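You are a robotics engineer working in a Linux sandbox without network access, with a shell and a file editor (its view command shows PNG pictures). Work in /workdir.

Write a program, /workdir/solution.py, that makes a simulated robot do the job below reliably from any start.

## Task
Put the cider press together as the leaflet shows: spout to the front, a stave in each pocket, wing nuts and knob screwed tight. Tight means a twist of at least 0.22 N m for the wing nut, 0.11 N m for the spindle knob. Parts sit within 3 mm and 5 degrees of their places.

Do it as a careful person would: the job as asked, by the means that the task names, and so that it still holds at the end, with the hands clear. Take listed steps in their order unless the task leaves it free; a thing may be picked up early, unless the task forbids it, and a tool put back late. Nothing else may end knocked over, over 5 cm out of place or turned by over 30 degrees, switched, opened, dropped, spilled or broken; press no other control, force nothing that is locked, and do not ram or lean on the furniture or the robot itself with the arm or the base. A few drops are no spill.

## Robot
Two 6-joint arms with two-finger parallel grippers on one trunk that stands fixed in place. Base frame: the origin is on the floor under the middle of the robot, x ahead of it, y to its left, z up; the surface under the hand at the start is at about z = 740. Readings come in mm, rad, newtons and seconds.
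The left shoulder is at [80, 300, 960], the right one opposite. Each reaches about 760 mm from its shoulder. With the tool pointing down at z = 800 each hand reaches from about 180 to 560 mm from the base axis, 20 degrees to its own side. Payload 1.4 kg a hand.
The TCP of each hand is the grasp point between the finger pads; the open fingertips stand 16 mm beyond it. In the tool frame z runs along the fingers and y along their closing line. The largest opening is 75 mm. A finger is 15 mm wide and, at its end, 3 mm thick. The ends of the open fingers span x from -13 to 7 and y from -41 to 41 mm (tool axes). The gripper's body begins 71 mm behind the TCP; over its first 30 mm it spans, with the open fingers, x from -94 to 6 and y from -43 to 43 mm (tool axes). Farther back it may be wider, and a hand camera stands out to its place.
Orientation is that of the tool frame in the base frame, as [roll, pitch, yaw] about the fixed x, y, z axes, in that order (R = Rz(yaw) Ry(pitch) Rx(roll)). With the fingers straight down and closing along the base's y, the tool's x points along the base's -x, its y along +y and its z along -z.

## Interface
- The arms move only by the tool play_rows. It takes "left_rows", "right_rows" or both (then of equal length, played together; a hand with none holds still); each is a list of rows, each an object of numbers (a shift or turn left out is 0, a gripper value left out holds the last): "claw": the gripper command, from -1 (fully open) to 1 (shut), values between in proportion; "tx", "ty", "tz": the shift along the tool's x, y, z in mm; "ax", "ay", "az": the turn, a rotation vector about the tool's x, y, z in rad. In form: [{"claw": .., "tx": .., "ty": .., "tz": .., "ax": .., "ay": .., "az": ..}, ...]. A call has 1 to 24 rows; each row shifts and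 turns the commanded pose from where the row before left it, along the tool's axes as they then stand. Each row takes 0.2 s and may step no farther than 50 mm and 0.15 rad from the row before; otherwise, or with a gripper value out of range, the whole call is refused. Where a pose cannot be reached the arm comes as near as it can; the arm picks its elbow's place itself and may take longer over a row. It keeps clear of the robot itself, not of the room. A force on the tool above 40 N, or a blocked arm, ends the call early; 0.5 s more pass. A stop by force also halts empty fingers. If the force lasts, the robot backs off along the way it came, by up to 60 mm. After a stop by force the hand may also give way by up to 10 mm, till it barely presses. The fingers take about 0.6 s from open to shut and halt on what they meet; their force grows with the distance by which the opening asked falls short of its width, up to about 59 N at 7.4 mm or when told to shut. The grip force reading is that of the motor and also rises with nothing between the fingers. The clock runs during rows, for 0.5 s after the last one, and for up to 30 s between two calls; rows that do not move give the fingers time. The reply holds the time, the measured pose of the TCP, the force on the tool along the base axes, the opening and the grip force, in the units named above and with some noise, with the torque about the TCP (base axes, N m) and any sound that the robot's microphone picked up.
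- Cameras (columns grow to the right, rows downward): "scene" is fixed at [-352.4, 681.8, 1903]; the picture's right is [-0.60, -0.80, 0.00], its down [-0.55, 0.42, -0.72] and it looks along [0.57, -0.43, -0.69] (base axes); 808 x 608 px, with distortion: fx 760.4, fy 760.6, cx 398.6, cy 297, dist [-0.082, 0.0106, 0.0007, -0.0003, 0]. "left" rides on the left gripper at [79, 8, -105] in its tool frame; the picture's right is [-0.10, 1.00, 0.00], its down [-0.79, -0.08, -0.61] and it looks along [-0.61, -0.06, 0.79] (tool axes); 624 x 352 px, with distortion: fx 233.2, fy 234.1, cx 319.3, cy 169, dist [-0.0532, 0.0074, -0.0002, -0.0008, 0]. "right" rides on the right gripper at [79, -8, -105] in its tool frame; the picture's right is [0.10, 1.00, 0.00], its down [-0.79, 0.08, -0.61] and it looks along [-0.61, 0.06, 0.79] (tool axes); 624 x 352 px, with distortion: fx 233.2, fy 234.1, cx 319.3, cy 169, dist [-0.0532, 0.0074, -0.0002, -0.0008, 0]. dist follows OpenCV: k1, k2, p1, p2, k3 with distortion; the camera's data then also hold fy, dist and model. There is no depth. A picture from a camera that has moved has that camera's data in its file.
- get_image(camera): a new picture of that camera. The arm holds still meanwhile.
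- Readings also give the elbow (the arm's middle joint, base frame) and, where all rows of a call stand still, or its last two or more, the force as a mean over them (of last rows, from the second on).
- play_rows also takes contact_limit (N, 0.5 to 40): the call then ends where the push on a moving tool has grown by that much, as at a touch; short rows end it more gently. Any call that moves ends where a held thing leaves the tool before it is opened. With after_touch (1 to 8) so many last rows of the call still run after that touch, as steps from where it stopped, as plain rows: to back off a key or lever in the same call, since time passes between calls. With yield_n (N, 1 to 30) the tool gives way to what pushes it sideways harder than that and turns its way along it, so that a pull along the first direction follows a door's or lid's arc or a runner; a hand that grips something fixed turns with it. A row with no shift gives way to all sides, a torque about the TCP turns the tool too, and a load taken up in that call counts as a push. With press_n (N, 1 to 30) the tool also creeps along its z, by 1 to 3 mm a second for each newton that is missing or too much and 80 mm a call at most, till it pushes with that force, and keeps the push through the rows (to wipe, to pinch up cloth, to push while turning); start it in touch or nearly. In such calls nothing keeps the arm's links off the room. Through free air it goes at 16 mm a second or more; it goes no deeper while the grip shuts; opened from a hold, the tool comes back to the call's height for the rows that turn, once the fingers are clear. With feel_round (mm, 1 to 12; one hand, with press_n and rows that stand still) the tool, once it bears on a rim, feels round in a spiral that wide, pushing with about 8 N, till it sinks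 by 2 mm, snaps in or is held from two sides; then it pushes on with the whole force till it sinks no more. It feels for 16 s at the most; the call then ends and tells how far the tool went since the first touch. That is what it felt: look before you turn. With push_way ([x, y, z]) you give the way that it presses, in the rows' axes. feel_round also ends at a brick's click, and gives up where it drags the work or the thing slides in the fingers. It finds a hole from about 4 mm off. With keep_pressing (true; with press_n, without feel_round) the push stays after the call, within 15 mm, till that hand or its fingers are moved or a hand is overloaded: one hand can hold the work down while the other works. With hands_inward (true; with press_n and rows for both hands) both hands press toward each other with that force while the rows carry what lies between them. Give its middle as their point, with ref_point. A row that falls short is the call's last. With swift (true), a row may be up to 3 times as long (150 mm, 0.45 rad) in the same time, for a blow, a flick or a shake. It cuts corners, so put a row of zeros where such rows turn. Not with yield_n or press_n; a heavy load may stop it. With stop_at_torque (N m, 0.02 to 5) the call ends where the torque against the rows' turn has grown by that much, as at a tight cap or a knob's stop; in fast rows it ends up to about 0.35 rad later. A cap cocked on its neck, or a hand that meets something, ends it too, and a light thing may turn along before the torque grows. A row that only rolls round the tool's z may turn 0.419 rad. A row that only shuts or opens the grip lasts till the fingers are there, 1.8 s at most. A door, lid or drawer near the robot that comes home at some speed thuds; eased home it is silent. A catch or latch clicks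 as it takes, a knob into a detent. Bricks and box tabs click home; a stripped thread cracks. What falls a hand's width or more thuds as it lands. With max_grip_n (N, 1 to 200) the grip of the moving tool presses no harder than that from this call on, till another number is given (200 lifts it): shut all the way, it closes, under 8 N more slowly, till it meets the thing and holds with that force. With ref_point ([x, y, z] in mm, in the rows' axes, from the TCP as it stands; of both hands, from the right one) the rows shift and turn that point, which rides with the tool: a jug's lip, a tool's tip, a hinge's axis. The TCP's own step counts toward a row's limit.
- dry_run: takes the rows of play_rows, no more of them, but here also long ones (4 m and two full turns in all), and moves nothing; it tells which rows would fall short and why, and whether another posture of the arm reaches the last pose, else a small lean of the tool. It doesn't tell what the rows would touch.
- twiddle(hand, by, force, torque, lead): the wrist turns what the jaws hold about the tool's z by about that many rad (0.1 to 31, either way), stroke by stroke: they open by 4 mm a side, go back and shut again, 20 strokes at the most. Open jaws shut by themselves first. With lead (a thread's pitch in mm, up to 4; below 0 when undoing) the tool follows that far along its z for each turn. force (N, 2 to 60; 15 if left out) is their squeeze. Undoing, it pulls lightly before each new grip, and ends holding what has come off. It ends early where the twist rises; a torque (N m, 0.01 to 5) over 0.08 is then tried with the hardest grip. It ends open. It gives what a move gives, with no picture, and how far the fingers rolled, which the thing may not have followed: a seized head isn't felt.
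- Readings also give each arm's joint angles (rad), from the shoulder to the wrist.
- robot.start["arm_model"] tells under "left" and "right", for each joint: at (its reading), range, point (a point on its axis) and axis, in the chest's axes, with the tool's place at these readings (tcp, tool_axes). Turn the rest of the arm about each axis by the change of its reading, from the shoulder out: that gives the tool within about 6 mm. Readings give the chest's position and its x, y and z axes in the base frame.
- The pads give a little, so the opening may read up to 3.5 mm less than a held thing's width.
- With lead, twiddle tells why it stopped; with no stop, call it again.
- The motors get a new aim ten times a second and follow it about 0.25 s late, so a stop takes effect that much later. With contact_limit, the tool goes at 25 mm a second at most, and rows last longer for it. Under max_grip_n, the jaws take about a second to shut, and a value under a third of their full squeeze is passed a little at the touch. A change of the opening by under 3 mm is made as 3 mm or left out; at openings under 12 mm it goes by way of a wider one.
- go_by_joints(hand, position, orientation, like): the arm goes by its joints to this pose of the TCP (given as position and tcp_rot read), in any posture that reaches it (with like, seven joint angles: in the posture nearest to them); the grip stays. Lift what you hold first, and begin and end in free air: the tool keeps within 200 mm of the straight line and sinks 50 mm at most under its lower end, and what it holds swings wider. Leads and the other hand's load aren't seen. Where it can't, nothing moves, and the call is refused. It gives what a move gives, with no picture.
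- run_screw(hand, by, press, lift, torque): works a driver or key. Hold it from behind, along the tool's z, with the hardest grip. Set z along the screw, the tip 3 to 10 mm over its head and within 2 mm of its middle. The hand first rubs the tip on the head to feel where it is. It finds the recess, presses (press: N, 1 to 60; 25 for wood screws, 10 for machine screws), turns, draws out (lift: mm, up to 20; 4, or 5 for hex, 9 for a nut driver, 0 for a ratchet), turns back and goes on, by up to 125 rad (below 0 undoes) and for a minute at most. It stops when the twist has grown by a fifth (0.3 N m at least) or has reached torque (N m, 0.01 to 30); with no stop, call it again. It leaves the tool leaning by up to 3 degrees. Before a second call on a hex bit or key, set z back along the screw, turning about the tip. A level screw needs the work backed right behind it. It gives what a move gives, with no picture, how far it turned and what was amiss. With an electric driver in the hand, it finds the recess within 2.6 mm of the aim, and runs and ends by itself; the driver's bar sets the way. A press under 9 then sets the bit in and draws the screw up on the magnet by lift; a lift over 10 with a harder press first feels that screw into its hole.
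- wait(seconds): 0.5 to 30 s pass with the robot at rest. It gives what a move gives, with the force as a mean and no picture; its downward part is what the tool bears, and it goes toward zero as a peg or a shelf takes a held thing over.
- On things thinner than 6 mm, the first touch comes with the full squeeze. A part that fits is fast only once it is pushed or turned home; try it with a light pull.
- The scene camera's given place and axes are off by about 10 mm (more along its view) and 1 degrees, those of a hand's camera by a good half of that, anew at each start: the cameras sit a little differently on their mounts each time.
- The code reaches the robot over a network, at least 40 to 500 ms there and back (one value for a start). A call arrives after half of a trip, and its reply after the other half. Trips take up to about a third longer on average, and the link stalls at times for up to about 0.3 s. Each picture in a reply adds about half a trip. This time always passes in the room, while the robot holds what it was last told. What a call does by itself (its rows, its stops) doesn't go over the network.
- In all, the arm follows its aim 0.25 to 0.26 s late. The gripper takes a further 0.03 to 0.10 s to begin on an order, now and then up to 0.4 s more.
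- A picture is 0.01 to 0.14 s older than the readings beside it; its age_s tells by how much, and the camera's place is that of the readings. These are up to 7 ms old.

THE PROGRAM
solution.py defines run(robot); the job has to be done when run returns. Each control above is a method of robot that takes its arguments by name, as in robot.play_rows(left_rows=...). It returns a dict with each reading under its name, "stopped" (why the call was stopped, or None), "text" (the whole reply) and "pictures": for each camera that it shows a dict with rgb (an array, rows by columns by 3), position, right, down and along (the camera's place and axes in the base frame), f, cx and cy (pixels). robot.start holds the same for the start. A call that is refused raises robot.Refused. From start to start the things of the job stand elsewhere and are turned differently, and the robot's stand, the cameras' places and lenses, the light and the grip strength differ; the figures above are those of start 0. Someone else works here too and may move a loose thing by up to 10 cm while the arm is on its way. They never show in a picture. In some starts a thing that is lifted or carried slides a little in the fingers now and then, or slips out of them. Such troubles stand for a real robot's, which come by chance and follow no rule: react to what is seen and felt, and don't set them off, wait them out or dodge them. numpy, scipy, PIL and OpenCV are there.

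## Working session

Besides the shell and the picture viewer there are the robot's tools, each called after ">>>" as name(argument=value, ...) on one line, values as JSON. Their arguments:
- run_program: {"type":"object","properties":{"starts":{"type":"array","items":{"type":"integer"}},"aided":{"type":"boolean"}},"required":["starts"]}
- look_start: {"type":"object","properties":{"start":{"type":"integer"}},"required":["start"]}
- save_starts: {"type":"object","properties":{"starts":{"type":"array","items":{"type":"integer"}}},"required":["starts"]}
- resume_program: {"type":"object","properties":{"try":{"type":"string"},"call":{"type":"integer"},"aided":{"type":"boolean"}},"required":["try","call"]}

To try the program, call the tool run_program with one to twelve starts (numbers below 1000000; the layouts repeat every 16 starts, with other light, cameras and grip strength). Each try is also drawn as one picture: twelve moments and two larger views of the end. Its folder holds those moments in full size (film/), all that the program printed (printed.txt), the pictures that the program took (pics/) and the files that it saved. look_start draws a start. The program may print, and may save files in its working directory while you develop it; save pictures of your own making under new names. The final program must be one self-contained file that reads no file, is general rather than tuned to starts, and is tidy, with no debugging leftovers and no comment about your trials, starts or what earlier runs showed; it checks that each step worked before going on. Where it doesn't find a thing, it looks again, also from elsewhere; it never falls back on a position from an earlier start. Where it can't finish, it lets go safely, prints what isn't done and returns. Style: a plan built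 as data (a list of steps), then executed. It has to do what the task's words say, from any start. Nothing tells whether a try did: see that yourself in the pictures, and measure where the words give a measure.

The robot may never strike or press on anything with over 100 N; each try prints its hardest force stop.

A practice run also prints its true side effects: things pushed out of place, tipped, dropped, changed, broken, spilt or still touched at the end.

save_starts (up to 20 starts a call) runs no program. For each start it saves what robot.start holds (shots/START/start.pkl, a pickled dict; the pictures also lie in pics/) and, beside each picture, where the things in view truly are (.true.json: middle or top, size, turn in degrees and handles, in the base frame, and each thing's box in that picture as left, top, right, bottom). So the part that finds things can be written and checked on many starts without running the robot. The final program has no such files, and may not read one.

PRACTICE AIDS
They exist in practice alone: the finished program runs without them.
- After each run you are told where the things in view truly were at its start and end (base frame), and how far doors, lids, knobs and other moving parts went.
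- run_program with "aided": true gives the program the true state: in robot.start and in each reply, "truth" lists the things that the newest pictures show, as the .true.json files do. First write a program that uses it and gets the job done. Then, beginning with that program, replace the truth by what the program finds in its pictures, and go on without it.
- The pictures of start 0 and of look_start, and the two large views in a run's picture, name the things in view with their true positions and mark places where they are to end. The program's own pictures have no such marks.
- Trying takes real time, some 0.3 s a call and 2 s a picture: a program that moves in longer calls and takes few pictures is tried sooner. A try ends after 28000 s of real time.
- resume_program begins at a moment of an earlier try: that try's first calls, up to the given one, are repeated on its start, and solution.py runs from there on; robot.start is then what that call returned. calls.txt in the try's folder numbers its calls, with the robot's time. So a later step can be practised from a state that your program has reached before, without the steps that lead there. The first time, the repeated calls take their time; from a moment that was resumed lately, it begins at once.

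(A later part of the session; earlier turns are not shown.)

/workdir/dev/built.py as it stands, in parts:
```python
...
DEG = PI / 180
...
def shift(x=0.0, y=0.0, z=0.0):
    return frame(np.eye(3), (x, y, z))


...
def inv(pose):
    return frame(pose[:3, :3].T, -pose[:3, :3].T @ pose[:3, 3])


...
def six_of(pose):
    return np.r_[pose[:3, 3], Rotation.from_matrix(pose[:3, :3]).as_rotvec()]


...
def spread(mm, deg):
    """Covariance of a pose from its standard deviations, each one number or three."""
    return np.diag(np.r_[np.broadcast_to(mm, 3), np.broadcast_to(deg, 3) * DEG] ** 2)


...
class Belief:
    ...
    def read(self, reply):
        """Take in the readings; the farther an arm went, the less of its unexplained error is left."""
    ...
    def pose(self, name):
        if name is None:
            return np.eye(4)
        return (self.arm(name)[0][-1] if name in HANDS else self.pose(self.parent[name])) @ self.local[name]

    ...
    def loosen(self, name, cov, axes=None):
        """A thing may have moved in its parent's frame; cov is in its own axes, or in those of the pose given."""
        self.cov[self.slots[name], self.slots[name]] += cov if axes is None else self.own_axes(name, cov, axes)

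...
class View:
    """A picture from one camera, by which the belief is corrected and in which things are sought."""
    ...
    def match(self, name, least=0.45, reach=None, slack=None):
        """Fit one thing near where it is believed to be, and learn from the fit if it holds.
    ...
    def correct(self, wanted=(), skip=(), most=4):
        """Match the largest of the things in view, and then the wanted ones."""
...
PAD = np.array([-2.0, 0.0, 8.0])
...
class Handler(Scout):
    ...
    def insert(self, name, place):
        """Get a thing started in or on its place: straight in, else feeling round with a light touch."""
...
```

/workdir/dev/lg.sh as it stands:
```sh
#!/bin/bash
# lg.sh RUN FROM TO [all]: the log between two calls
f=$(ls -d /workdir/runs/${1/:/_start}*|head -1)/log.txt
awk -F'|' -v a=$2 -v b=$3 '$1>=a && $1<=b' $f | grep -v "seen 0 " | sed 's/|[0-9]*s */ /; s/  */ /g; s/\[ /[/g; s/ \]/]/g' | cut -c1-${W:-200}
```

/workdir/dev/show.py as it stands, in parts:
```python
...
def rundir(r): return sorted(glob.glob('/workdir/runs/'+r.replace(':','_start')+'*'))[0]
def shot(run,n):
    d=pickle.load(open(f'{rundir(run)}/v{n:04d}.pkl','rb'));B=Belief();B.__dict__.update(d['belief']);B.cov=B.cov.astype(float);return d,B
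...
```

View /workdir/view/a.png

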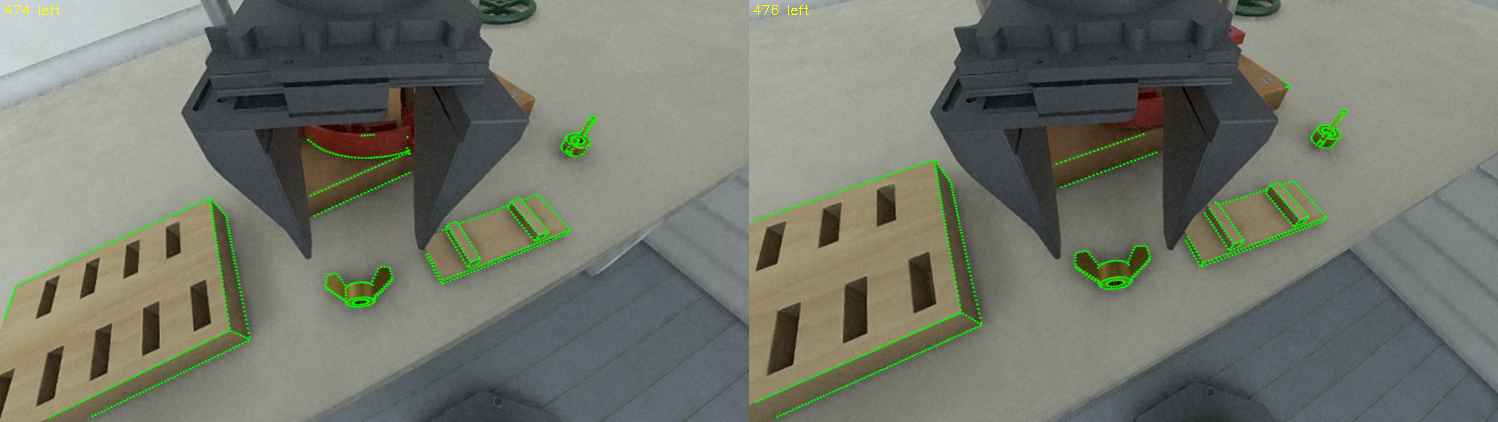

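```bash
cd /workdir; f(){ W=170 dev/lg.sh $1 $2 $3 | grep "$4 \|doubt\|MISHAP" | sed 's/T\[.*\] w/w/; s/stave //' | cut -c1-100; echo; }; f 038:23 284 312 "stave 6"; f 038:31 246 268 "stave 8";  f 038:24 160 200 "stave [0-9] \[\|PUT stave"; f 038:27 227 256 "stave 2"
```

```text
284 L 6 ok sup 0.64 seen 130 sur 1 [-1.3 -6.9 -1.] [-2.2 1. -0.]
286 L 6 ok sup 0.71 seen 96 sur 14 [-0.5 0. -0.1] [0.1 -0.2 -1.2]
286 doubt 1.19 weight 0.24
289 R 6 ok sup 0.66 seen 21 sur 1 [-0.2 11.1 -2.8] [5.2 0.2 2.3]
290 off 6 [2.5 0.5 19.3] [0.5 -0.5 0.1]
291 off 6 [1.5 0.3 21.2] [0. -0.2 -0.1]
292 off 6 [1.5 0.2 20.2] [0. -0.2 -0.]
293 off 6 [2.2 0. 15.9] [-0. -0. -0.]
294 off 6 [-0.1 0.7 14.2] [0.1 0.1 -0.2]
294 off 6 [-0.1 0.7 14.2] [0.1 0.1 -0.2]
295 off 6 [-0.4 0.2 13.6] [0. 0.4 -0.5]
297 off 6 [-0.3 0.2 13.4] [0. 0.4 -0.5]
299 off 6 [-0.3 0.5 13.6] [0.1 0.9 -0.3]
301 off 6 [-0.4 0.3 13.6] [0.1 0.9 -0.2]
303 off 6 [-0.6 0.6 13.3] [-0. 1. -0.5]
305 off 6 [0.1 1.1 13.5] [0.2 0.5 -0.7]
307 off 6 [-0.3 0.6 13.5] [0.2 0.3 -0.3]
307 MISHAP the 6 sticks 14 mm above its place
309 L 6 ok sup 0.61 seen 139 sur 9 [1. -1.3 3.5] [-2. -0.9 -1.7]
309 PUT 6 pan [-52.6 19.2 15.2] yaw 160 tilt 22 drop 12
311 L 6 ok sup 0.69 seen 137 sur 26 [-1.3 -2. 0.7] [-1.4 0.7 0.8]

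246 L 8 ok sup 0.73 seen 88 sur 2 [-0.2 2.7 -0.7] [1.8 0.2 0.]
246 PUT 8 pan [-52.6 19.2 3.2] yaw 160 tilt 7 drop 0
248 L 8 ok sup 0.71 seen 85 sur 17 [0.5 -3.5 -1.6] [-1.2 -0.6 0.7]
250 L 8 ok sup 0.63 seen 84 sur 11 [0.1 -1.3 -1.9] [0.3 -0.2 0.7]
250 doubt 0.80 weight 0.25
252 R 8 ok sup 0.76 seen 80 sur 7 [-2.7 -5.6 2.9] [-2.2 1.9 7.4]
253 off 8 [-0.4 0.6 21.9] [0. 0.2 0.1]
254 off 8 [0.2 0.2 18.9] [0. 0.2 0.1]
255 off 8 [0.7 -0.2 18.8] [-0.1 -0.1 -0.]
256 off 8 [0.4 -0.4 18.6] [-0. 0. -0.2]
259 L 8 ok sup 0.58 seen 91 sur 21 [1.1 1. 0.] [-1.1 -0.3 -4.1]
260 R 8 ok sup 0.80 seen 77 sur 9 [0.3 1.2 0.2] [0.8 0.1 1.6]
261 off 8 [2. 1.7 19.3] [-0.1 -0.3 -0.6]
262 off 8 [0.9 -0. 21.1] [-0.1 -0.1 -0.]
263 off 8 [0. 0.5 18.3] [0. 0.1 0.]
264 off 8 [0.7 1.3 18.2] [0.3 0.2 -0.1]
265 off 8 [-0.2 -0.8 18.1] [0.2 0. 0.]
268 L 8 ok sup 0.56 seen 89 sur 9 [0.1 -0.1 -0.1] [-0.3 0. -1.4]

165 PUT 3 pan [56. 0. 3.2] yaw 0 tilt 34 drop 0
170 doubt 0.84 weight 0.21
174 off 3 [-0.1 0.1 19.6] [0. 0.2 -0.2]
175 off 3 [0.2 0.2 18.1] [-0. -0.1 -0.1]
176 off 3 [1.7 -0.1 17.1] [-0.1 -0.5 0.1]
177 off 3 [1.8 -0.5 17.] [-0.2 -0.5 0.1]
183 off 3 [1. 0. 19.4] [-0.1 -0.1 0.3]
184 off 3 [1.5 -0.2 17.4] [-0.1 -0.3 0.]
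185 off 3 [1.1 -0.6 16.9] [-0.1 -0.3 -0.]
186 off 3 [-1.7 0.1 15.8] [-0.2 0.2 -0.3]
191 off 3 [3. 0.6 20.7] [-0. -0.4 0.1]
192 off 3 [1.3 1. 21.1] [0. -0.2 0.2]
193 off 3 [0.3 0. 19.3] [0. -0.2 0.]
194 off 3 [2.2 -1.3 18.3] [-0.2 -0.7 0.1]
195 off 3 [1.9 -1.3 17.8] [0. -0.4 -0.2]
196 off 3 [2.2 -1.8 17.4] [-0. -0.4 -0.1]

227 L 2 ok sup 0.80 seen 123 sur 9 [-1.6 -20.5 1.8] [-9.1 0.2 -0.1]
227 MISHAP the 2 has turned in the fingers
229 L 2 ok sup 0.71 seen 137 sur 11 [-0.9 9.5 1.9] [-3.3 0.4 -4.7]
229 PUT 2 pan [-52.6 -19.2 3.2] yaw 20 tilt 21 drop 0
231 L 2 ok sup 0.70 seen 98 sur 11 [-0.2 0.3 -0.7] [2.4 -0. 0.4]
233 L 2 ok sup 0.72 seen 97 sur 15 [0.3 -0.6 -1.4] [2.4 -0.3 0.6]
233 doubt 0.84 weight 0.20
235 R 2 ok sup 0.74 seen 65 sur 10 [-1.1 -0.8 -0.] [8.1 0.9 5.3]
236 off 2 [0.6 -0.5 22.1] [-0. -0. -0.2]
237 off 2 [0.2 -1. 21.7] [-0.6 -0.2 -0.3]
238 off 2 [0.1 -2.1 21.4] [-0.7 -0.2 0.]
239 off 2 [1. -3.9 21.4] [-0.9 -0.2 0.1]
242 L 2 ok sup 0.68 seen 134 sur 12 [1.7 0.3 -3.2] [-0.1 -1.4 1.2]
243 R 2 ok sup 0.57 seen 92 sur 6 [0.3 0.1 -0.4] [0.6 -0.2 1.1]
244 off 2 [-0.4 1.3 18.9] [0.2 0.1 -0.1]
245 off 2 [-0.6 0.9 20.] [0.1 0.1 -0.]
246 off 2 [-1.3 1. 17.7] [0.1 0.2 -0.1]
247 off 2 [-0.8 0.4 13.7] [0.1 -0. -1.3]
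247 off 2 [-0.8 0.4 13.7] [0.1 -0. -1.3]
248 off 2 [-0.8 -0.7 7.] [-0.3 -0. -0.8]
250 off 2 [-0.7 -0.3 0.8] [-0.1 0.1 -0.6]
250 off 2 [-0.7 -0.3 0.8] [-0.1 0.1 -0.6]
254 L 2 ok sup 0.61 seen 81 sur 2 [-1. -0. 0.1] [-0.6 0.7 0.8]
254 off 2 [-0.8 0.1 0.] [-0.4 0.6 0.8]
254 FETCH 2 left w 10 tilt 45 at [395.4 -19.2 769.5]
256 L 2 ok sup 0.65 seen 118 sur 6 [-1.3 -8.9 -2.1] [-1.6 -0.6 -2.8]
```

```bash
cd /workdir; cat > dev/t42.py <<'E'
"""In-hand stave pose: prior at the grip vs own camera vs onlooker."""
import sys,re,glob;sys.path.insert(0,'/workdir/dev')
from show import *
np.set_printoptions(precision=1,suppress=True,linewidth=190)
cv2.setNumThreads(1)
for r in sys.argv[1:]:
    L=open(rundir(r)+'/log.txt').read().split('\n');cur=None;print('==',r)
    for l in L:
        m=re.match(r'(\d+).*FETCH (stave \d) (\w+) w (\d+) tilt (\d+)',l)
        if m:cur=m.groups();prior=None;own=None;done=False
        m=cur and re.match(rf'(\d+).* ([LR]) {cur[1]} (ok|NO)',l)
        if not m or done:continue
        d,B=shot(r,int(m.group(1)));n,h=cur[1],cur[2]
        if B.parent[n]!=h:continue
        if prior is None:prior=B.local[n]
        if d['cam']!=h:
            def foot(T):
                o=six_of(inv(prior)@T);return np.r_[o[:3],o[3:]/DEG]
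            own=foot(B.local[n]);B.local[n]=prior;B.loosen(n,spread((2,.3,2),(1,4,1)),B.pose(h)@shift(*PAD))
            v=View(B,d['cam'],d['pic']);v.correct(['pan'],[n],3);ok=v.match(n);f=v.fits[n]
            print(m.group(1),h[0],'w',cur[3],'t',cur[4],'own',own,'other',foot(B.local[n]) if ok else None,'%.2f/%d'%(f.support,f.seen));done=True
E
export OMP_NUM_THREADS=1; python dev/t42.py 038:18 038:23 038:24 > /tmp/a.txt & python dev/t42.py 038:27 038:31 > /tmp/b.txt; wait; cat /tmp/a.txt /tmp/b.txt | sed 's/  */ /g; s/\[ /[/g'
```

```text
== 038:18
94 l w 32 t 20 own [0.5 0.3 -1.3 0.2 -0. 0.3] other None 0.46/83
124 l w 32 t 30 own [1.5 0.1 0.2 0.1 -0.7 -0.1] other [1. 0. 1.1 0. -0.2 1.6] 0.76/84
151 l w 10 t 55 own [-1.1 -3.4 0.6 -4.2 0.8 -3.2] other [-0. -0.1 0.7 0.4 -0. 0. ] 0.64/74
188 l w 10 t 60 own [-2.3 -9.9 -0.9 0.6 0.2 -3.5] other [0.2 -1.5 -0.2 -0.3 -0.1 0.1] 0.61/78
212 l w 10 t 60 own [0.2 -4.5 -0.5 -1.3 -0.1 0.6] other [0.8 -1.4 0.1 1.2 -0.6 -0.8] 0.51/90
238 l w 32 t 15 own [-1.1 0.6 0.7 0.5 0.5 -0.3] other [-1. 0.1 1.1 0. -0.6 1.5] 0.52/91
264 l w 10 t 35 own [-0.1 -2.4 -0.3 -0.5 -0. 0.4] other [-0.1 0.4 -0.8 1.1 -0. 0.3] 0.52/32
288 l w 10 t 40 own [-1.6 -1. -0.4 -0.1 0.3 -3.8] other [0.9 0.4 0.9 0.5 -0.6 -0.1] 0.78/76
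316 l w 10 t 20 own [-0.4 -1.2 -1.1 0.4 0.2 1.8] other [0.5 -0.3 0.4 0. -0.3 0. ] 0.80/73
== 038:23
87 l w 10 t 0 own [0.2 -0.5 -0.4 -0.2 -0. 0. ] other [0.3 -1.4 -0.3 -0.1 -0.2 0.2] 0.53/86
109 l w 10 t 10 own [1.3 3. 0.2 2.2 -0.7 0.2] other [0.5 -1.2 -0.3 0.1 -0.3 0.3] 0.65/73
136 l w 32 t 5 own [-0.5 -0.6 -1.5 -0.3 1.4 0.3] other [-0. 0. 1. -0. 0.6 -0.2] 0.70/84
160 l w 10 t 10 own [-0.7 -0.6 0.1 1. 0.1 -1.7] other [0. -1.5 0. 0.3 -0. -0. ] 0.70/56
181 l w 10 t 20 own [-1.1 -1. -0.5 -0.2 0.7 -1.6] other [-0.1 -1.5 -0. -0.6 0.1 0.5] 0.60/60
207 l w 10 t 40 own [-0.1 -3.7 -1.7 2.2 -0.2 2.3] other [-0. -0.9 0.1 1.1 -0. 0.1] 0.54/103
231 l w 10 t 40 own [-0.2 -2.2 -1.9 -1.4 0.1 0.1] other [0. -1.1 -1.3 0.5 -0.1 0.2] 0.75/82
255 l w 10 t 40 own [-1.7 -2.8 -2.5 5.5 0.1 -2.2] other [-0.1 0.4 0.4 0.5 0.1 0.3] 0.76/97
289 l w 10 t 20 own [-1.5 -1.3 -0.2 0.2 1. -1.2] other None 0.00/5
== 038:24
76 l w 32 t 25 own [1.2 0.3 0. 0.2 -0.6 -0. ] other [0.8 -0.1 -0.1 -0. -0. -0.7] 0.70/70
98 l w 10 t 60 own [0.5 -0.7 -0.1 -0.1 -0.1 0.2] other [0. -0.6 0.1 0.3 0. 0.3] 0.79/85
122 l w 32 t 25 own [1.5 1.2 0.4 0.7 -0.6 0.1] other [1.2 0.3 0.5 0.2 0. 1.3] 0.79/90
147 l w 10 t 55 own [0.3 2.7 -0.3 0.9 -0.1 -0.2] other [-0.4 1.2 -2.4 0.3 0.2 -0. ] 0.55/34
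173 l w 10 t 35 own [-0.4 -1.3 -0.5 -0.2 0.4 -0.1] other [0.8 0. -0.8 0.7 -0.5 -2. ] 0.60/111
229 l w 10 t 40 own [0.1 -2. -0.3 -0.7 0. -0.1] other [0. -0.5 0.2 0.2 -0. -0.2] 0.65/82
253 l w 10 t 35 own [-0.2 -1.4 0.5 -0.6 0.1 -0.1] other [0.5 -0.1 1.1 -0.1 -0.3 -0. ] 0.74/57
278 l w 10 t 10 own [0.4 -0.3 -0.1 -0.3 -0.2 -0.1] other [-0.5 1.6 0.8 0.9 0.3 -0.5] 0.66/49
312 l w 10 t 20 own [-0.6 -2.2 -1.3 0.1 -0. -0.7] other [-0.2 -0.1 2.1 0.2 0.1 0.1] 0.79/73
== 038:27
84 l w 32 t 20 own [-2.1 0.1 -0.8 0.1 1. -0.1] other [0.7 -0. -0.8 -0. -0.7 -0.3] 0.64/70
110 l w 32 t 30 own [-0.7 -0.9 0.8 -0.5 0.2 -0.1] other [-0.2 -0.2 0.8 -0.2 -0.5 1.1] 0.73/88
132 l w 10 t 35 own [-0.5 -0.7 0.1 -0.8 0.3 -0.8] other [-0.2 0.8 -1. 0.1 0.1 -0.1] 0.65/77
158 r w 10 t 65 own [-1.9 13.3 -2.1 5.2 1. 0.5] other [-0.2 -0.1 0.7 0. 0.1 -0.2] 0.74/30
183 l w 10 t 55 own [0.3 -2.1 0.6 -2.8 0. 0.4] other [0.4 -1.2 -0.2 0. -0.2 0.2] 0.62/74
207 l w 10 t 5 own [0.9 -2.5 -0.5 -0.9 -0.6 0. ] other [0.1 -0.2 -0.7 0.1 -0.1 -0.5] 0.69/78
235 l w 10 t 30 own [-2.6 1. 4.5 -8. 0.7 -7.1] other [1.3 0.3 1. 0.2 -0.8 -0.1] 0.75/65
270 l w 10 t 45 own [-1.8 -12.6 4.4 -9. 1.2 2.3] other [0.3 5.1 1.4 2.3 -0.1 -0. ] 0.52/103
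302 l w 10 t 10 own [-1.8 -0.7 -0.2 0. 0.5 -2.4] other [0.2 -0.6 0.9 -0.2 -0.1 0.3] 0.80/85
338 l w 10 t 20 own [-2. -2.4 -1.8 0.4 -0. -4. ] other [-0. -0.1 -0.1 0.3 0. -0.4] 0.74/122
== 038:31
72 r w 32 t 35 own [1.8 0.3 0.1 0.3 -1. 0. ] other [0.5 -0.1 -0.2 -0.1 0. 1. ] 0.75/83
99 l w 32 t 30 own [-0.7 0. 0.2 0.1 0. -0.2] other [-0.9 -0.5 2.1 -0.3 -0.2 1.1] 0.69/61
123 l w 10 t 45 own [-0.3 -0.7 0.1 -0.2 0.2 -0.5] other [0. -0.4 0.5 0.4 -0. 0. ] 0.69/76
148 r w 10 t 75 own [-0.4 -0.6 -0. -0.8 0.2 0.1] other [-0.3 -0.4 0.7 -0.1 0.1 -1.1] 0.78/86
172 l w 10 t 65 own [-0. 7.8 -2.2 3.2 -0.3 -4.6] other [0.3 -1.8 -1. -0.4 -0.1 0.2] 0.58/96
204 l w 10 t 40 own [0.5 -2.1 -0.4 -0.4 -0.2 -0.7] other [0.3 0.8 0.5 0.3 -0.1 0.8] 0.54/68
228 l w 10 t 40 own [-0.2 -1.2 0.3 -0.9 0.2 -0.4] other [0.4 1.7 1.3 0.9 -0.2 0. ] 0.57/74
252 l w 10 t 5 own [0.2 -0.8 -1.6 0.3 -0.2 0.4] other [-0.5 -0.8 0.8 -0.4 0.3 0.8] 0.67/81
317 l w 10 t 20 own [-0. -0.6 -0.4 0. 0. -0.1] other [0.3 0.1 1.3 0. -0.2 -1. ] 0.57/115
```

```bash
cd /workdir; wc -l src/*.py; ls dev; ls runs | tail -20; df -h /workdir | tail -1
```

```text
   201 src/a_geom.py
    38 src/a_hue.py
   140 src/b_mesh.py
    83 src/c_hand.py
   207 src/d_vision.py
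    96 src/e_parts.py
   209 src/f_belief.py
    14 src/g_paint.py
   245 src/h_sight.py
   132 src/i_grips.py
   194 src/j_plan.py
   109 src/k_paths.py
    87 src/l_arms.py
    40 src/m_steps.py
   134 src/n_look.py
   225 src/o_handle.py
    87 src/p_screw.py
   168 src/q_job.py
  2409 total
__pycache__
ba.py
ba1.py
ba2.py
beliefs
build.py
built.py
checkpoints.txt
data.py
dims.json
err1.py
err2.py
err3.py
fr1.py
grip.pkl
grip0.pkl
gripfit.py
gripfit2.py
gripfit3.py
harness.py
kin0.py
lg.sh
lib0.py
load.py
models.py
near.py
s10.pkl
s10b.pkl
sheet.py
show.py
showlog.py
slid.py
src_v0
t1.py
t10.py
t11.py
t12.py
t13.py
t14.py
t15.py
t16.py
t17.py
t18.py
t19.py
t2.py
t20.py
t21.py
t22.py
t23.py
t24.py
t25.py
t26.py
t27.py
t28.py
t29.py
t3.py
t4.py
t40.py
t41.py
t42.py
t5.py
t6.py
t7.py
t8.py
t9.py
thr.py
viz.py
why.py
zoom.py
029_start0
030_start0
031_start0
032_start0
033_start0
034_start0
035_start0
036_start0
037_start2
037_start3
037_start7
038_start18
038_start19
038_start20
038_start23
038_start24
038_start27
038_start30
038_start31
039_start0
/dev/vda        252G  4.7G   77G   6% /
```

```bash
cd /workdir; cat src/a_geom.py src/a_hue.py src/c_hand.py src/e_parts.py
```

```text
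"""Put the cider press together with two soft arms.

The arms are not where their readings say, so one Kalman filter holds the arms' errors, the cameras'
mounts and the pose of every part, and each picture updates it by fitting the parts' edges.  Grasps and
paths are searched for reach and clearance, and every step is checked before the next one begins.
Lengths are in mm, angles in rad.
"""
import collections
import functools
import itertools
import math

import cv2
import numpy as np
from scipy.sparse.csgraph import dijkstra
from scipy.spatial.transform import Rotation

# ---------------------------------------------------------------- poses

PI = math.pi
DEG = PI / 180
TABLE = 740.0
UP = np.array([0, 0, 1.0])
HANDS = ("left", "right")
SIDE = {"left": 1, "right": -1}
OTHER = {"left": "right", "right": "left"}


def frame(rot, pos):
    out = np.eye(4)
    out[:3, :3], out[:3, 3] = rot, pos
    return out


def shift(x=0.0, y=0.0, z=0.0):
    return frame(np.eye(3), (x, y, z))


def turn(axis, angle):
    """A turn about the x, y or z axis (0, 1, 2); an array of angles gives an array of poses."""
    out, i, j = np.zeros(np.shape(angle) + (4, 4)), (axis + 1) % 3, (axis + 2) % 3
    out[..., axis, axis] = out[..., 3, 3] = 1
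    out[..., i, i] = out[..., j, j] = np.cos(angle)
    out[..., j, i] = np.sin(angle)
    out[..., i, j] = -out[..., j, i]
    return out


def stand(x, y, z, yaw=0.0):
    return shift(x, y, z) @ turn(2, yaw)


def moved(poses, by):
    """Poses shifted along the base's axes."""
    out = np.array(poses)
    out[..., :3, 3] += by
    return out


def inv(pose):
    return frame(pose[:3, :3].T, -pose[:3, :3].T @ pose[:3, 3])


def apply(pose, points):
    """Points carried by a pose, or by each of an array of poses."""
    if pose.ndim > 2:
        return points @ pose[..., :3, :3].swapaxes(-1, -2) + pose[..., None, :3, 3]
    return np.asarray(points, float) @ pose[:3, :3].T + pose[:3, 3]


def step_of(six):
    """The pose that a shift and a rotation vector make."""
    return frame(cv2.Rodrigues(np.array(six[3:], float))[0], six[:3])


def six_of(pose):
    return np.r_[pose[:3, 3], Rotation.from_matrix(pose[:3, :3]).as_rotvec()]


def adjoint(pose):
    (x, y, z), rot, out = pose[:3, 3], pose[:3, :3], np.zeros((6, 6))
    out[:3, :3] = out[3:, 3:] = rot
    out[:3, 3:] = np.array([[0, -z, y], [z, 0, -x], [-y, x, 0]]) @ rot
    return out


def blend(a, b, part):
    """The pose that part of the way from a to b."""
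    return a @ step_of(six_of(inv(a) @ b) * part)


def gap(a, b):
    """Distance and angle between two poses."""
    six = six_of(inv(a) @ b)
    return length(six[:3]), length(six[3:])


def line(a, b, far, angle):
    """Poses after a on the straight way to b, no farther apart than that."""
    count = max(math.ceil(max(np.divide(gap(a, b), (far, angle)))), 1)
    return np.array([blend(a, b, (k + 1) / count) for k in range(count)])


def length(vector):
    return float(np.linalg.norm(vector))


def unit(vectors):
    return vectors / np.maximum(np.linalg.norm(vectors, axis=-1, keepdims=True), 1e-9)


def wrap(angle, period=2 * PI):
    return (angle + period / 2) % period - period / 2


def yaw_of(pose):
    return math.atan2(pose[1, 0] - pose[0, 1], pose[0, 0] + pose[1, 1])


def lean_of(pose):
    return math.acos(min(1.0, max(-1.0, pose[2, 2])))


def degrees(first, last, step):
    return np.arange(first, last + step / 2, step) * DEG


def spread(mm, deg):
    """Covariance of a pose from its standard deviations, each one number or three."""
    return np.diag(np.r_[np.broadcast_to(mm, 3), np.broadcast_to(deg, 3) * DEG] ** 2)


def tool_pose(point, heading=0.0, tilt=0.0):
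    """The tool at a point, its closing line level, its fingers tilted from straight down toward the heading."""
    return stand(*point, heading) @ turn(1, PI - tilt)


# ---------------------------------------------------------------- the arms

JOINT_LOW = np.array([-2.58, -1.536, 0.035, -1.536, -1.536, -2.059])
JOINT_HIGH = np.array([2.58, 2.059, 3.054, 1.536, 1.536, 2.059])
JOINT_AXES = (2, 1, 1, 1, 0, 2)
JOINT_STEPS = (shift(), shift(20), shift(0, 0, 264), shift(-60, 0, 245), shift(0, 0, 74.05), shift())
WRIST_TO_TCP = np.array([44, 0, 166.3])
FOREARM, FOREARM_BEND = math.hypot(60, 245), math.atan2(60, 245)


def shoulder(hand):
    return np.array([60.0, 300.0 * SIDE[hand], 960.0])


def tool_read(reply, hand):
    return frame(Rotation.from_euler("xyz", reply[hand + "_tcp_rot"]).as_matrix(), reply[hand + "_position"])


def links(hand, joints):
    """The frames of the six links and of the tool."""
    pose, out = shift(*shoulder(hand)), []
    for k, (axis, step) in enumerate(zip(JOINT_AXES, JOINT_STEPS)):
        pose = pose @ step @ turn(axis, joints[..., k])
        out.append(pose)
    return out + [pose @ shift(*WRIST_TO_TCP)]


def joints_for(hand, poses):
    """The joint angles that put the tool at a pose, or at each of many; too far off, the elbow comes out straight."""
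    x, y, z = np.moveaxis(poses[..., :3, 3] - poses[..., :3, :3] @ WRIST_TO_TCP - shoulder(hand), -1, 0)
    swing = np.arctan2(y, x)
    rot = turn(2, -swing) @ poses
    pitch = (np.arctan2(rot[..., 0, 2], rot[..., 2, 2]) + 0.5) % (2 * PI) - 0.5
    out, up = np.hypot(x, y) - 20 - 74.05 * np.sin(pitch), z - 74.05 * np.cos(pitch)
    bend = np.arccos(np.clip((out * out + up * up - 264 ** 2 - FOREARM ** 2) / (2 * 264 * FOREARM), -1, 1))
    lift = np.arctan2(out, up) - np.arctan2(FOREARM * np.sin(bend), 264 + FOREARM * np.cos(bend))
    elbow = bend + FOREARM_BEND
    return np.stack([swing, lift, elbow, pitch - lift - elbow, np.arcsin(np.clip(-rot[..., 1, 2], -1, 1)),
                     np.arctan2(rot[..., 1, 0], rot[..., 1, 1])], -1)


def joint_room(joints):
    """How far the joints are from their ends and the elbow from straight."""
    return np.minimum(np.minimum(joints - JOINT_LOW, JOINT_HIGH - joints).min(-1), 0.45 * (joints[..., 2] - 0.37))


def lengthwise(joints):
    """The part of a shift (3 by 3) that an arm cannot take up because it is nearly straight."""
    bend = joints[2] - FOREARM_BEND
    along = (turn(2, joints[0]) @ turn(1, joints[1] + bend / 2))[:3, 2]
    return np.outer(along, along) / (1 + (bend / 0.17) ** 2)


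def joint_twists(frames):
    """The twist, in the base frame, that each joint gives the tool (6 by 6)."""
    axes = np.array([f[:3, axis] for f, axis in zip(frames, JOINT_AXES)])
    return np.c_[np.cross([f[:3, 3] for f in frames[:6]], axes), axes].T


def joint_torques(frames, point, force):
    """The torques (N m) that a force at a point of the tool's frame puts on the joints."""
    point = frames[-1][..., :3, :3] @ point + frames[-1][..., :3, 3]
    return np.stack([(np.cross(point - f[..., :3, 3], force) * f[..., :3, axis]).sum(-1)
                     for f, axis in zip(frames, JOINT_AXES)], -1) / 1000
# ---------------------------------------------------------------- colours

# Each stuff's tints beside those of the table top: their mean, their scatter and their correlations.
COLOURS = {
    "table": ((-0.0, -0.0, 0.0), (0.01, 0.012, 0.11), (-0.06, -0.21, 0.21)),
    "paper": ((-0.023, 0.094, 0.226), (0.027, 0.027, 0.178), (-0.69, -0.52, 0.63)),
    "red": ((0.88, 0.043, -1.296), (0.224, 0.043, 0.509), (-0.18, -0.76, 0.24)),
    "green": ((-0.3, -0.121, -0.729), (0.071, 0.035, 0.166), (0.51, 0.11, 0.42)),
    "oak": ((0.245, -0.292, -0.451), (0.045, 0.064, 0.25), (-0.78, -0.52, 0.53)),
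    "pine": ((0.126, -0.189, -0.335), (0.03, 0.044, 0.278), (-0.77, -0.54, 0.37)),
    "brass": ((0.162, -0.518, -0.469), (0.057, 0.217, 0.254), (-0.86, -0.66, 0.57)),
    "steel": ((-0.034, 0.083, -0.143), (0.028, 0.048, 0.246), (-0.82, -0.61, 0.78)),
    "black": ((-0.015, 0.065, -1.141), (0.026, 0.063, 0.241), (-0.7, -0.21, 0.14))}
STUFFS = tuple(COLOURS)
# Each stuff's hue and its scatter near an edge; the last entry, for mere marks, lets any hue pass.
HUES = (np.array([mean[:2] for mean, _, _ in COLOURS.values()] + [(0, 0)]),
        np.array([dict(red=0.16, brass=0.16, steel=0.16, black=0.2).get(name, 0.08) for name in STUFFS] + [np.inf]))
ALIKE = {"oak": ("pine", 0.4), "pine": ("oak", 0.4), "steel": ("paper", 0.7), "paper": ("steel", 0.7),
         "brass": ("pine", 0.3), "black": ("steel", 0.3)}


def tints(rgb):
    """Red and blue against green, and brightness, as logarithms."""
    logs = np.log(np.asarray(rgb, np.float32) + 8)
    return np.stack([logs[..., 0] - logs[..., 1], logs[..., 2] - logs[..., 1], logs[..., 1]], -1)


def stuff_chances(tint):
    """For each stuff, how likely each pixel shows it."""
    like = {}
    for name, (mean, scatter, (a, b, c)) in COLOURS.items():
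        root = np.linalg.cholesky(np.array([[1, a, b], [a, 1, c], [b, c, 1]]) * np.outer(scatter, scatter))
        white = np.linalg.inv(root)
        far = cv2.transform(cv2.transform(tint, np.c_[white, -white @ mean]) ** 2, np.ones((1, 3)))
        like[name] = (1 + far / 4) ** -3.5 / float(np.linalg.det(root))
    total = sum(like.values())
    return np.array([(like[name] + (like[ALIKE[name][0]] * ALIKE[name][1] if name in ALIKE else 0)) / total
                     for name in STUFFS])
# ---------------------------------------------------------------- the gripper

# Lines that a hand's camera sees on its own open gripper (the right one; the left one is its mirror image).
GRIPPER_LINES = (
    ((5.9, -40.6, 12.8), (6.5, -44.8, -13.3), (5.5, -61.2, -50.0), (3.8, -62.5, -67.6)),
    ((3.9, -37.8, 15.5), (-7.9, -37.3, 12.9), (-44.6, -39.35, -28.5)),
    ((5.8, 40.6, 12.9), (6.2, 44.8, -12.6), (6.3, 62.4, -54.7), (6.15, 62.45, -62.7), (-33.8, 61.9, -63.0)),
    ((3.4, 37.85, 15.8), (-7.6, 37.3, 13.3), (-56.2, 40.4, -40.8)),
    ((6.65, -27.1, -64.7), (6.6, -6.5, -64.65)), ((3.05, -2.15, -65.0), (5.65, -2.75, -74.3)),
    ((1.2, -63.0, -69.6), (-37.2, -63.1, -69.5)), ((6.15, 62.45, -62.7), (4.0, 44.4, -61.7)),
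    ((-1.1, -0.9, -71.0), (-1.0, 17.5, -71.05)), ((6.4, -23.2, -81.15), (6.35, 22.2, -81.1)),
    ((6.35, -23.2, -77.75), (7.2, 22.4, -78.25)))
FULL_OPENING = 75.0
FINGERTIP = 16.0


def gripper_wire(hand):
    wires = [np.array(wire) * (1, -SIDE[hand], 1) for wire in GRIPPER_LINES]
    return Shape([], [pair for wire in wires for pair in zip(wire, wire[1:])])


def camera_mount(hand):
    """Where a hand's camera is meant to sit in the tool's frame."""
    along = unit(np.array([-0.609, -0.0605 * SIDE[hand], 0.791]))
    right = unit(np.cross(along, (0, 0, 1.0)))
    return frame(np.c_[right, np.cross(along, right), along], (79, 7.8 * SIDE[hand], -105))


def slab(sections, stuff):
    """A solid through level rectangles, each given as z, (x from, to), (y from, to)."""
    points = np.array([(xs[i], ys[j], z) for z, xs, ys in sections for i, j in ((0, 0), (1, 0), (1, 1), (0, 1))], float)
    last = 4 * len(sections) - 4
    faces = [[3, 2, 1, 0], [last, last + 1, last + 2, last + 3]]
    for k, i in itertools.product(range(0, last, 4), range(4)):
        a, b = k + i, k + (i + 1) % 4
        faces += [[a, b, b + 4], [a, b + 4, a + 4]]
    return points, faces, stuff


# A finger from root to tip: z, how far back it reaches in x, and its thickness.  Its front is at x = 6.3.
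FINGER = ((-70, -93, 25.5), (-53, -93, 25), (-44, -62, 21), (-13, -31, 7.5), (13, -8, 3), (16, -4, 2.5))


@functools.lru_cache(None)
def gripper_shape(opening, grow=0.0):
    """The fingers, the body and the camera, grown all round by a margin."""
    pieces = [block((-94, 7 + grow), (-44 - grow, 44 + grow), (-101, -62 + grow), "black")]
    for sign in (-1, 1):
        pieces.append(slab([(z + grow * (z > 0), (back - grow, 6.3 + grow),
                             sorted((sign * (opening / 2 - grow), sign * (opening / 2 + thick + grow))))
                            for z, back, thick in FINGER], "black"))
    solids = [box((-94, 7), (-44, 44), (-101, -62))]
    solids += [box((back, 6.3), (-opening / 2 - thick, opening / 2 + thick), (z, below[0]))
               for (z, back, thick), below in zip(FINGER, FINGER[1:])]
    return Shape(pieces, solids=solids)


def boxes(stuff, *ranges):
    return Shape([block(*r, stuff) for r in ranges], solids=[box(*r) for r in ranges])


GRIPPER_BODY = boxes("black", ((-94, 7), (-44, 44), (-101, -62)))
# The upper arm, the forearm, the wrist and the hand's stem with its camera, by the link that carries each.
LIMBS = {1: boxes("black", ((-36, 36), (-42, 42), (-36, 300))),
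         2: boxes("black", ((-92, 36), (-38, 38), (-36, 70)), ((-88, -30), (-30, 30), (70, 275))),
         3: boxes("black", ((-80, 36), (-36, 36), (-32, 106))),
         5: boxes("black", ((-32, 32), (-32, 32), (20, 66)), ((32, 108), (-14, 14), (44, 66)),
                  ((106, 142), (-24, 24), (40, 76)))}
# The robot's own slab and mast.
TRUNK = boxes("black", ((-100, 155), (-440, 440), (840, 896)), ((-85, 15), (-45, 45), (896, 1500)))


@functools.lru_cache(None)
def finger_points(opening):
    """Points on the outlines and faces of both fingers, dense toward the tips."""
    zs, backs, thicks = np.transpose(FINGER)
    points = []
    for z in (16, 14.5, 13, 10, 7, 3, -2, -7, -13, -20, -28, -36, -44, -53, -62, -70):
        back, thick = np.interp(z, zs, backs), np.interp(z, zs, thicks)
        front = np.interp(z, (13, 16), (6.3, 4))
        for x in np.linspace(back, front, math.ceil((front - back) / (4 if z > 0 else 10)) + 1):
            points += [(x, sign * (opening / 2 + y), z) for sign in (-1, 1) for y in (0, thick)]
    return np.array(points)
# ---------------------------------------------------------------- the parts

POST_Y, POST_TOP, BASE_TOP, SPINDLE_TOP = 102.0, 215.7, 24.8, 102.4
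POCKET_ANGLES = degrees(0, 320, 40)


def base_shape():
    pieces, marks, solids = [block((-79.4, 79.4), (-127.2, 127.2), (0, 24.4), "oak")], [], []
    for side in (-1, 1):
        pieces.append(lathe([(7.9, 24.4), (7.9, 173.7), (5.9, 175.7), (4.8, 175.7), (4.8, POST_TOP)], "steel",
                            shift(0, side * POST_Y), 20))
        marks += [mark for x in (-64.1, 64.1) for mark in circle(4.5, shift(x, side * 111.5, 24.4), 10)]
        solids += [ring(0, 8, 24, 176, side * POST_Y), ring(0, 5, 176, 216, side * POST_Y)]
    return Shape(pieces, marks, solids + [box((-80, 80), (-128, 128), (0, BASE_TOP))])


def pan_shape():
    """The spout points toward -x."""
    pieces = [tube(76.95, 79.95, 0, 23.3, "red", n=54, notch=8 / 77), prism(polygon(24, 77.5), 0.5, 3.2, "red"),
              prism(polygon(9, 50.3), 3.2, 21, "red"), block((-103.8, -77), (-11, 11), (0, 3.2), "red")]
    near, far = apply(turn(2, -20 * DEG), [(50.3, 16.45, 0), (61.3, 16.45, 0)])[:, :2]
    for angle in POCKET_ANGLES:
        pieces.append(block((61.5, 64.75), (-10.85, 10.85), (3.2, 21), "red", turn(2, angle)))
        pieces.append(prism([near, far, far * (1, -1), near * (1, -1)], 3.2, 21, "red", turn(2, angle + 20 * DEG)))
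    pieces += [block((-16.9, 16.9), (77, 117.9), (11.7, 21), "red", turn(2, angle)) for angle in (0, PI)]
    pieces += [block((-103.8, -78), ys, (0, 14.8), "red") for ys in ((8, 11), (-11, -8))]
    marks = circle(9, shift(0, POST_Y, 21)) + circle(9, shift(0, -POST_Y, 21))
    return Shape(pieces, marks, [ring(77, 80, 0, 24), ring(0, 80, 0, 4), ring(0, 65, 0, 21),
                                 box((-17, 17), (80, 118), (12, 21)), box((-17, 17), (-118, -80), (12, 21)),
                                 box((-104, -80), (-11, 11), (0, 15))])


def yoke_shape():
    pieces = [block((-16.8, 16.8), (-122, 122), (18.1, 43.6), "oak"), prism(polygon(6, 13.4, PI / 6), 43.6, 52, "brass"),
              lathe([(7.2, 0), (7.2, 77), (11, 77), (11, 79.5), (3.7, 79.5), (3.7, SPINDLE_TOP)], "steel", n=16),
              block((-4.8, 4.8), (-4.8, 4.8), (79.5, 93.2), "steel")]
    marks = [mark for y in (-POST_Y, POST_Y) for z in (18.1, 43.6) for mark in circle(5.5, shift(0, y, z), 14)]
    return Shape(pieces, marks, [box((-17, 17), (-122, 122), (18, 44)), ring(0, 14.5, 44, 52), ring(0, 7.2, 0, 77),
                                 ring(0, 11, 77, 79.5), ring(0, 5, 79, SPINDLE_TOP)])


def wheel_shape():
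    pieces = [lathe([(48 + 5.75 * math.cos(a), 5.5 + 5.75 * math.sin(a)) for a in degrees(0, 330, 30)], "green",
                    n=40, hollow=True), tube(5.5 * 2 ** 0.5, 11.85 * 2 ** 0.5, 0, 13, "green", turn(2, PI / 4), 4)]
    pieces += [block((11.85, 48), (-3.5, 3.5), (2.2, 8.5), "green", turn(2, a)) for a in degrees(0, 270, 90)]
    return Shape(pieces, (), [ring(42.5, 53.5, 0, 11), box((-12, 12), (-12, 12), (0, 13)),
                              box((-45, 45), (-3.5, 3.5), (2, 8.5)), box((-3.5, 3.5), (-45, 45), (2, 8.5))])


def nut_shape():
    wing = [(7.5, 0), (22.6, 12.8), (22, 21), (15, 21.8), (7.5, 9.4)]
    pieces = [prism(wing, -1.8, 1.8, "brass", turn(2, angle) @ turn(0, PI / 2)) for angle in (0, PI)]
    return Shape(pieces + [tube(5.25, 9.4, 0, 10, "brass", n=20)], (),
                 [ring(0, 9.4, 0, 10), box((9, 22.6), (-1.8, 1.8), (4, 22)), box((-22.6, -9), (-1.8, 1.8), (4, 22))])


def leaflet_shape():
    board = block((0, 3), (-205, 205), (0, 296), "paper", turn(1, 30 * DEG))
    steps = [box((0.577 * z, 185), (-207, 207), (z, z + 32)) for z in range(0, 256, 32)]
    return Shape([board, block((3, 185), (-205, 205), (0, 2), "paper")], (), steps)


SHAPES = {
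    "base": base_shape(), "pan": pan_shape(), "yoke": yoke_shape(), "wheel": wheel_shape(), "nut": nut_shape(),
    "stave": Shape([block((-4.6, 4.6), (-15.6, 15.6), (0, 99.8), "oak")], (), [box((-5, 5), (-16, 16), (0, 100))]),
    "hoop": Shape([lathe([(64, 0), (67, 0), (67, 20.4), (53.3, 20.4), (53.3, 17.4), (64, 17.4)], "steel", n=54,
                         hollow=True)], (), [ring(64, 67, 0, 20.4), ring(53.3, 67, 17.4, 20.4)]),
    "plate": Shape([lathe([(47, 0), (47, 15.4), (14.8, 15.4), (14.8, 99.3)], "oak", n=36)],
                   circle(10.7, shift(0, 0, 99.3)), [ring(0, 47, 0, 16), ring(0, 15, 0, 100)]),
    "washer": Shape([tube(5.5, 12.5, 0, 1.9, "steel", n=24)], (), [ring(0, 12.5, 0, 2)]),
    "knob": Shape([lathe([(13, 0)] + [(13 * math.cos(a), 13 + 9.5 * math.sin(a)) for a in degrees(0, 84, 14)],
                         "black", n=20)], (), [ring(0, 13, 0, 22.5)]),
    "rack": boxes("pine", ((-59.7, 59.7), (-84.8, 84.8), (0, 25.5))),
    "rest": boxes("pine", ((-17.8, 17.8), (-50, 50), (0, 5.4)), ((-15.9, 15.9), (22.2, 29.8), (5.4, 13.6)),
                  ((-15.9, 15.9), (-29.8, -22.2), (5.4, 13.6))),
    "cradle": boxes("pine", ((-23.8, 23.8), (-50.3, 50.3), (0, 5.4)), ((-23.8, 23.8), (50.3, 69.9), (0, 27.3)),
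                    ((-23.8, 23.8), (-69.9, -50.3), (0, 27.3))),
    "leaflet": leaflet_shape()}

WEIGHTS = dict(pan=5.3, stave=0.22, hoop=2.8, plate=1.2, yoke=2.8, washer=0.06, nut=0.35, wheel=3.0, knob=0.15)
STAVES = tuple(f"stave {k + 1}" for k in range(9))
WASHERS, NUTS = ("washer 1", "washer 2"), ("nut 1", "nut 2")
PARTS = ("pan", *STAVES, "hoop", "plate", "yoke", *WASHERS, *NUTS, "wheel", "knob")
# What the rack and the washers' rest hold, and where.
CONTENTS = {
    "rack": dict(zip(STAVES, [stand(-33, y, 6, PI / 2) for y in range(-68, 69, 34)]
                     + [stand(33, y, 6, PI / 2) for y in range(-51, 52, 34)])),
    "rest": dict(zip(WASHERS, (shift(0, -26, 14), shift(0, 26, 14))))}


def kind_of(name):
    return name.split()[0]


def shape_of(name):
    return SHAPES[kind_of(name)]
```

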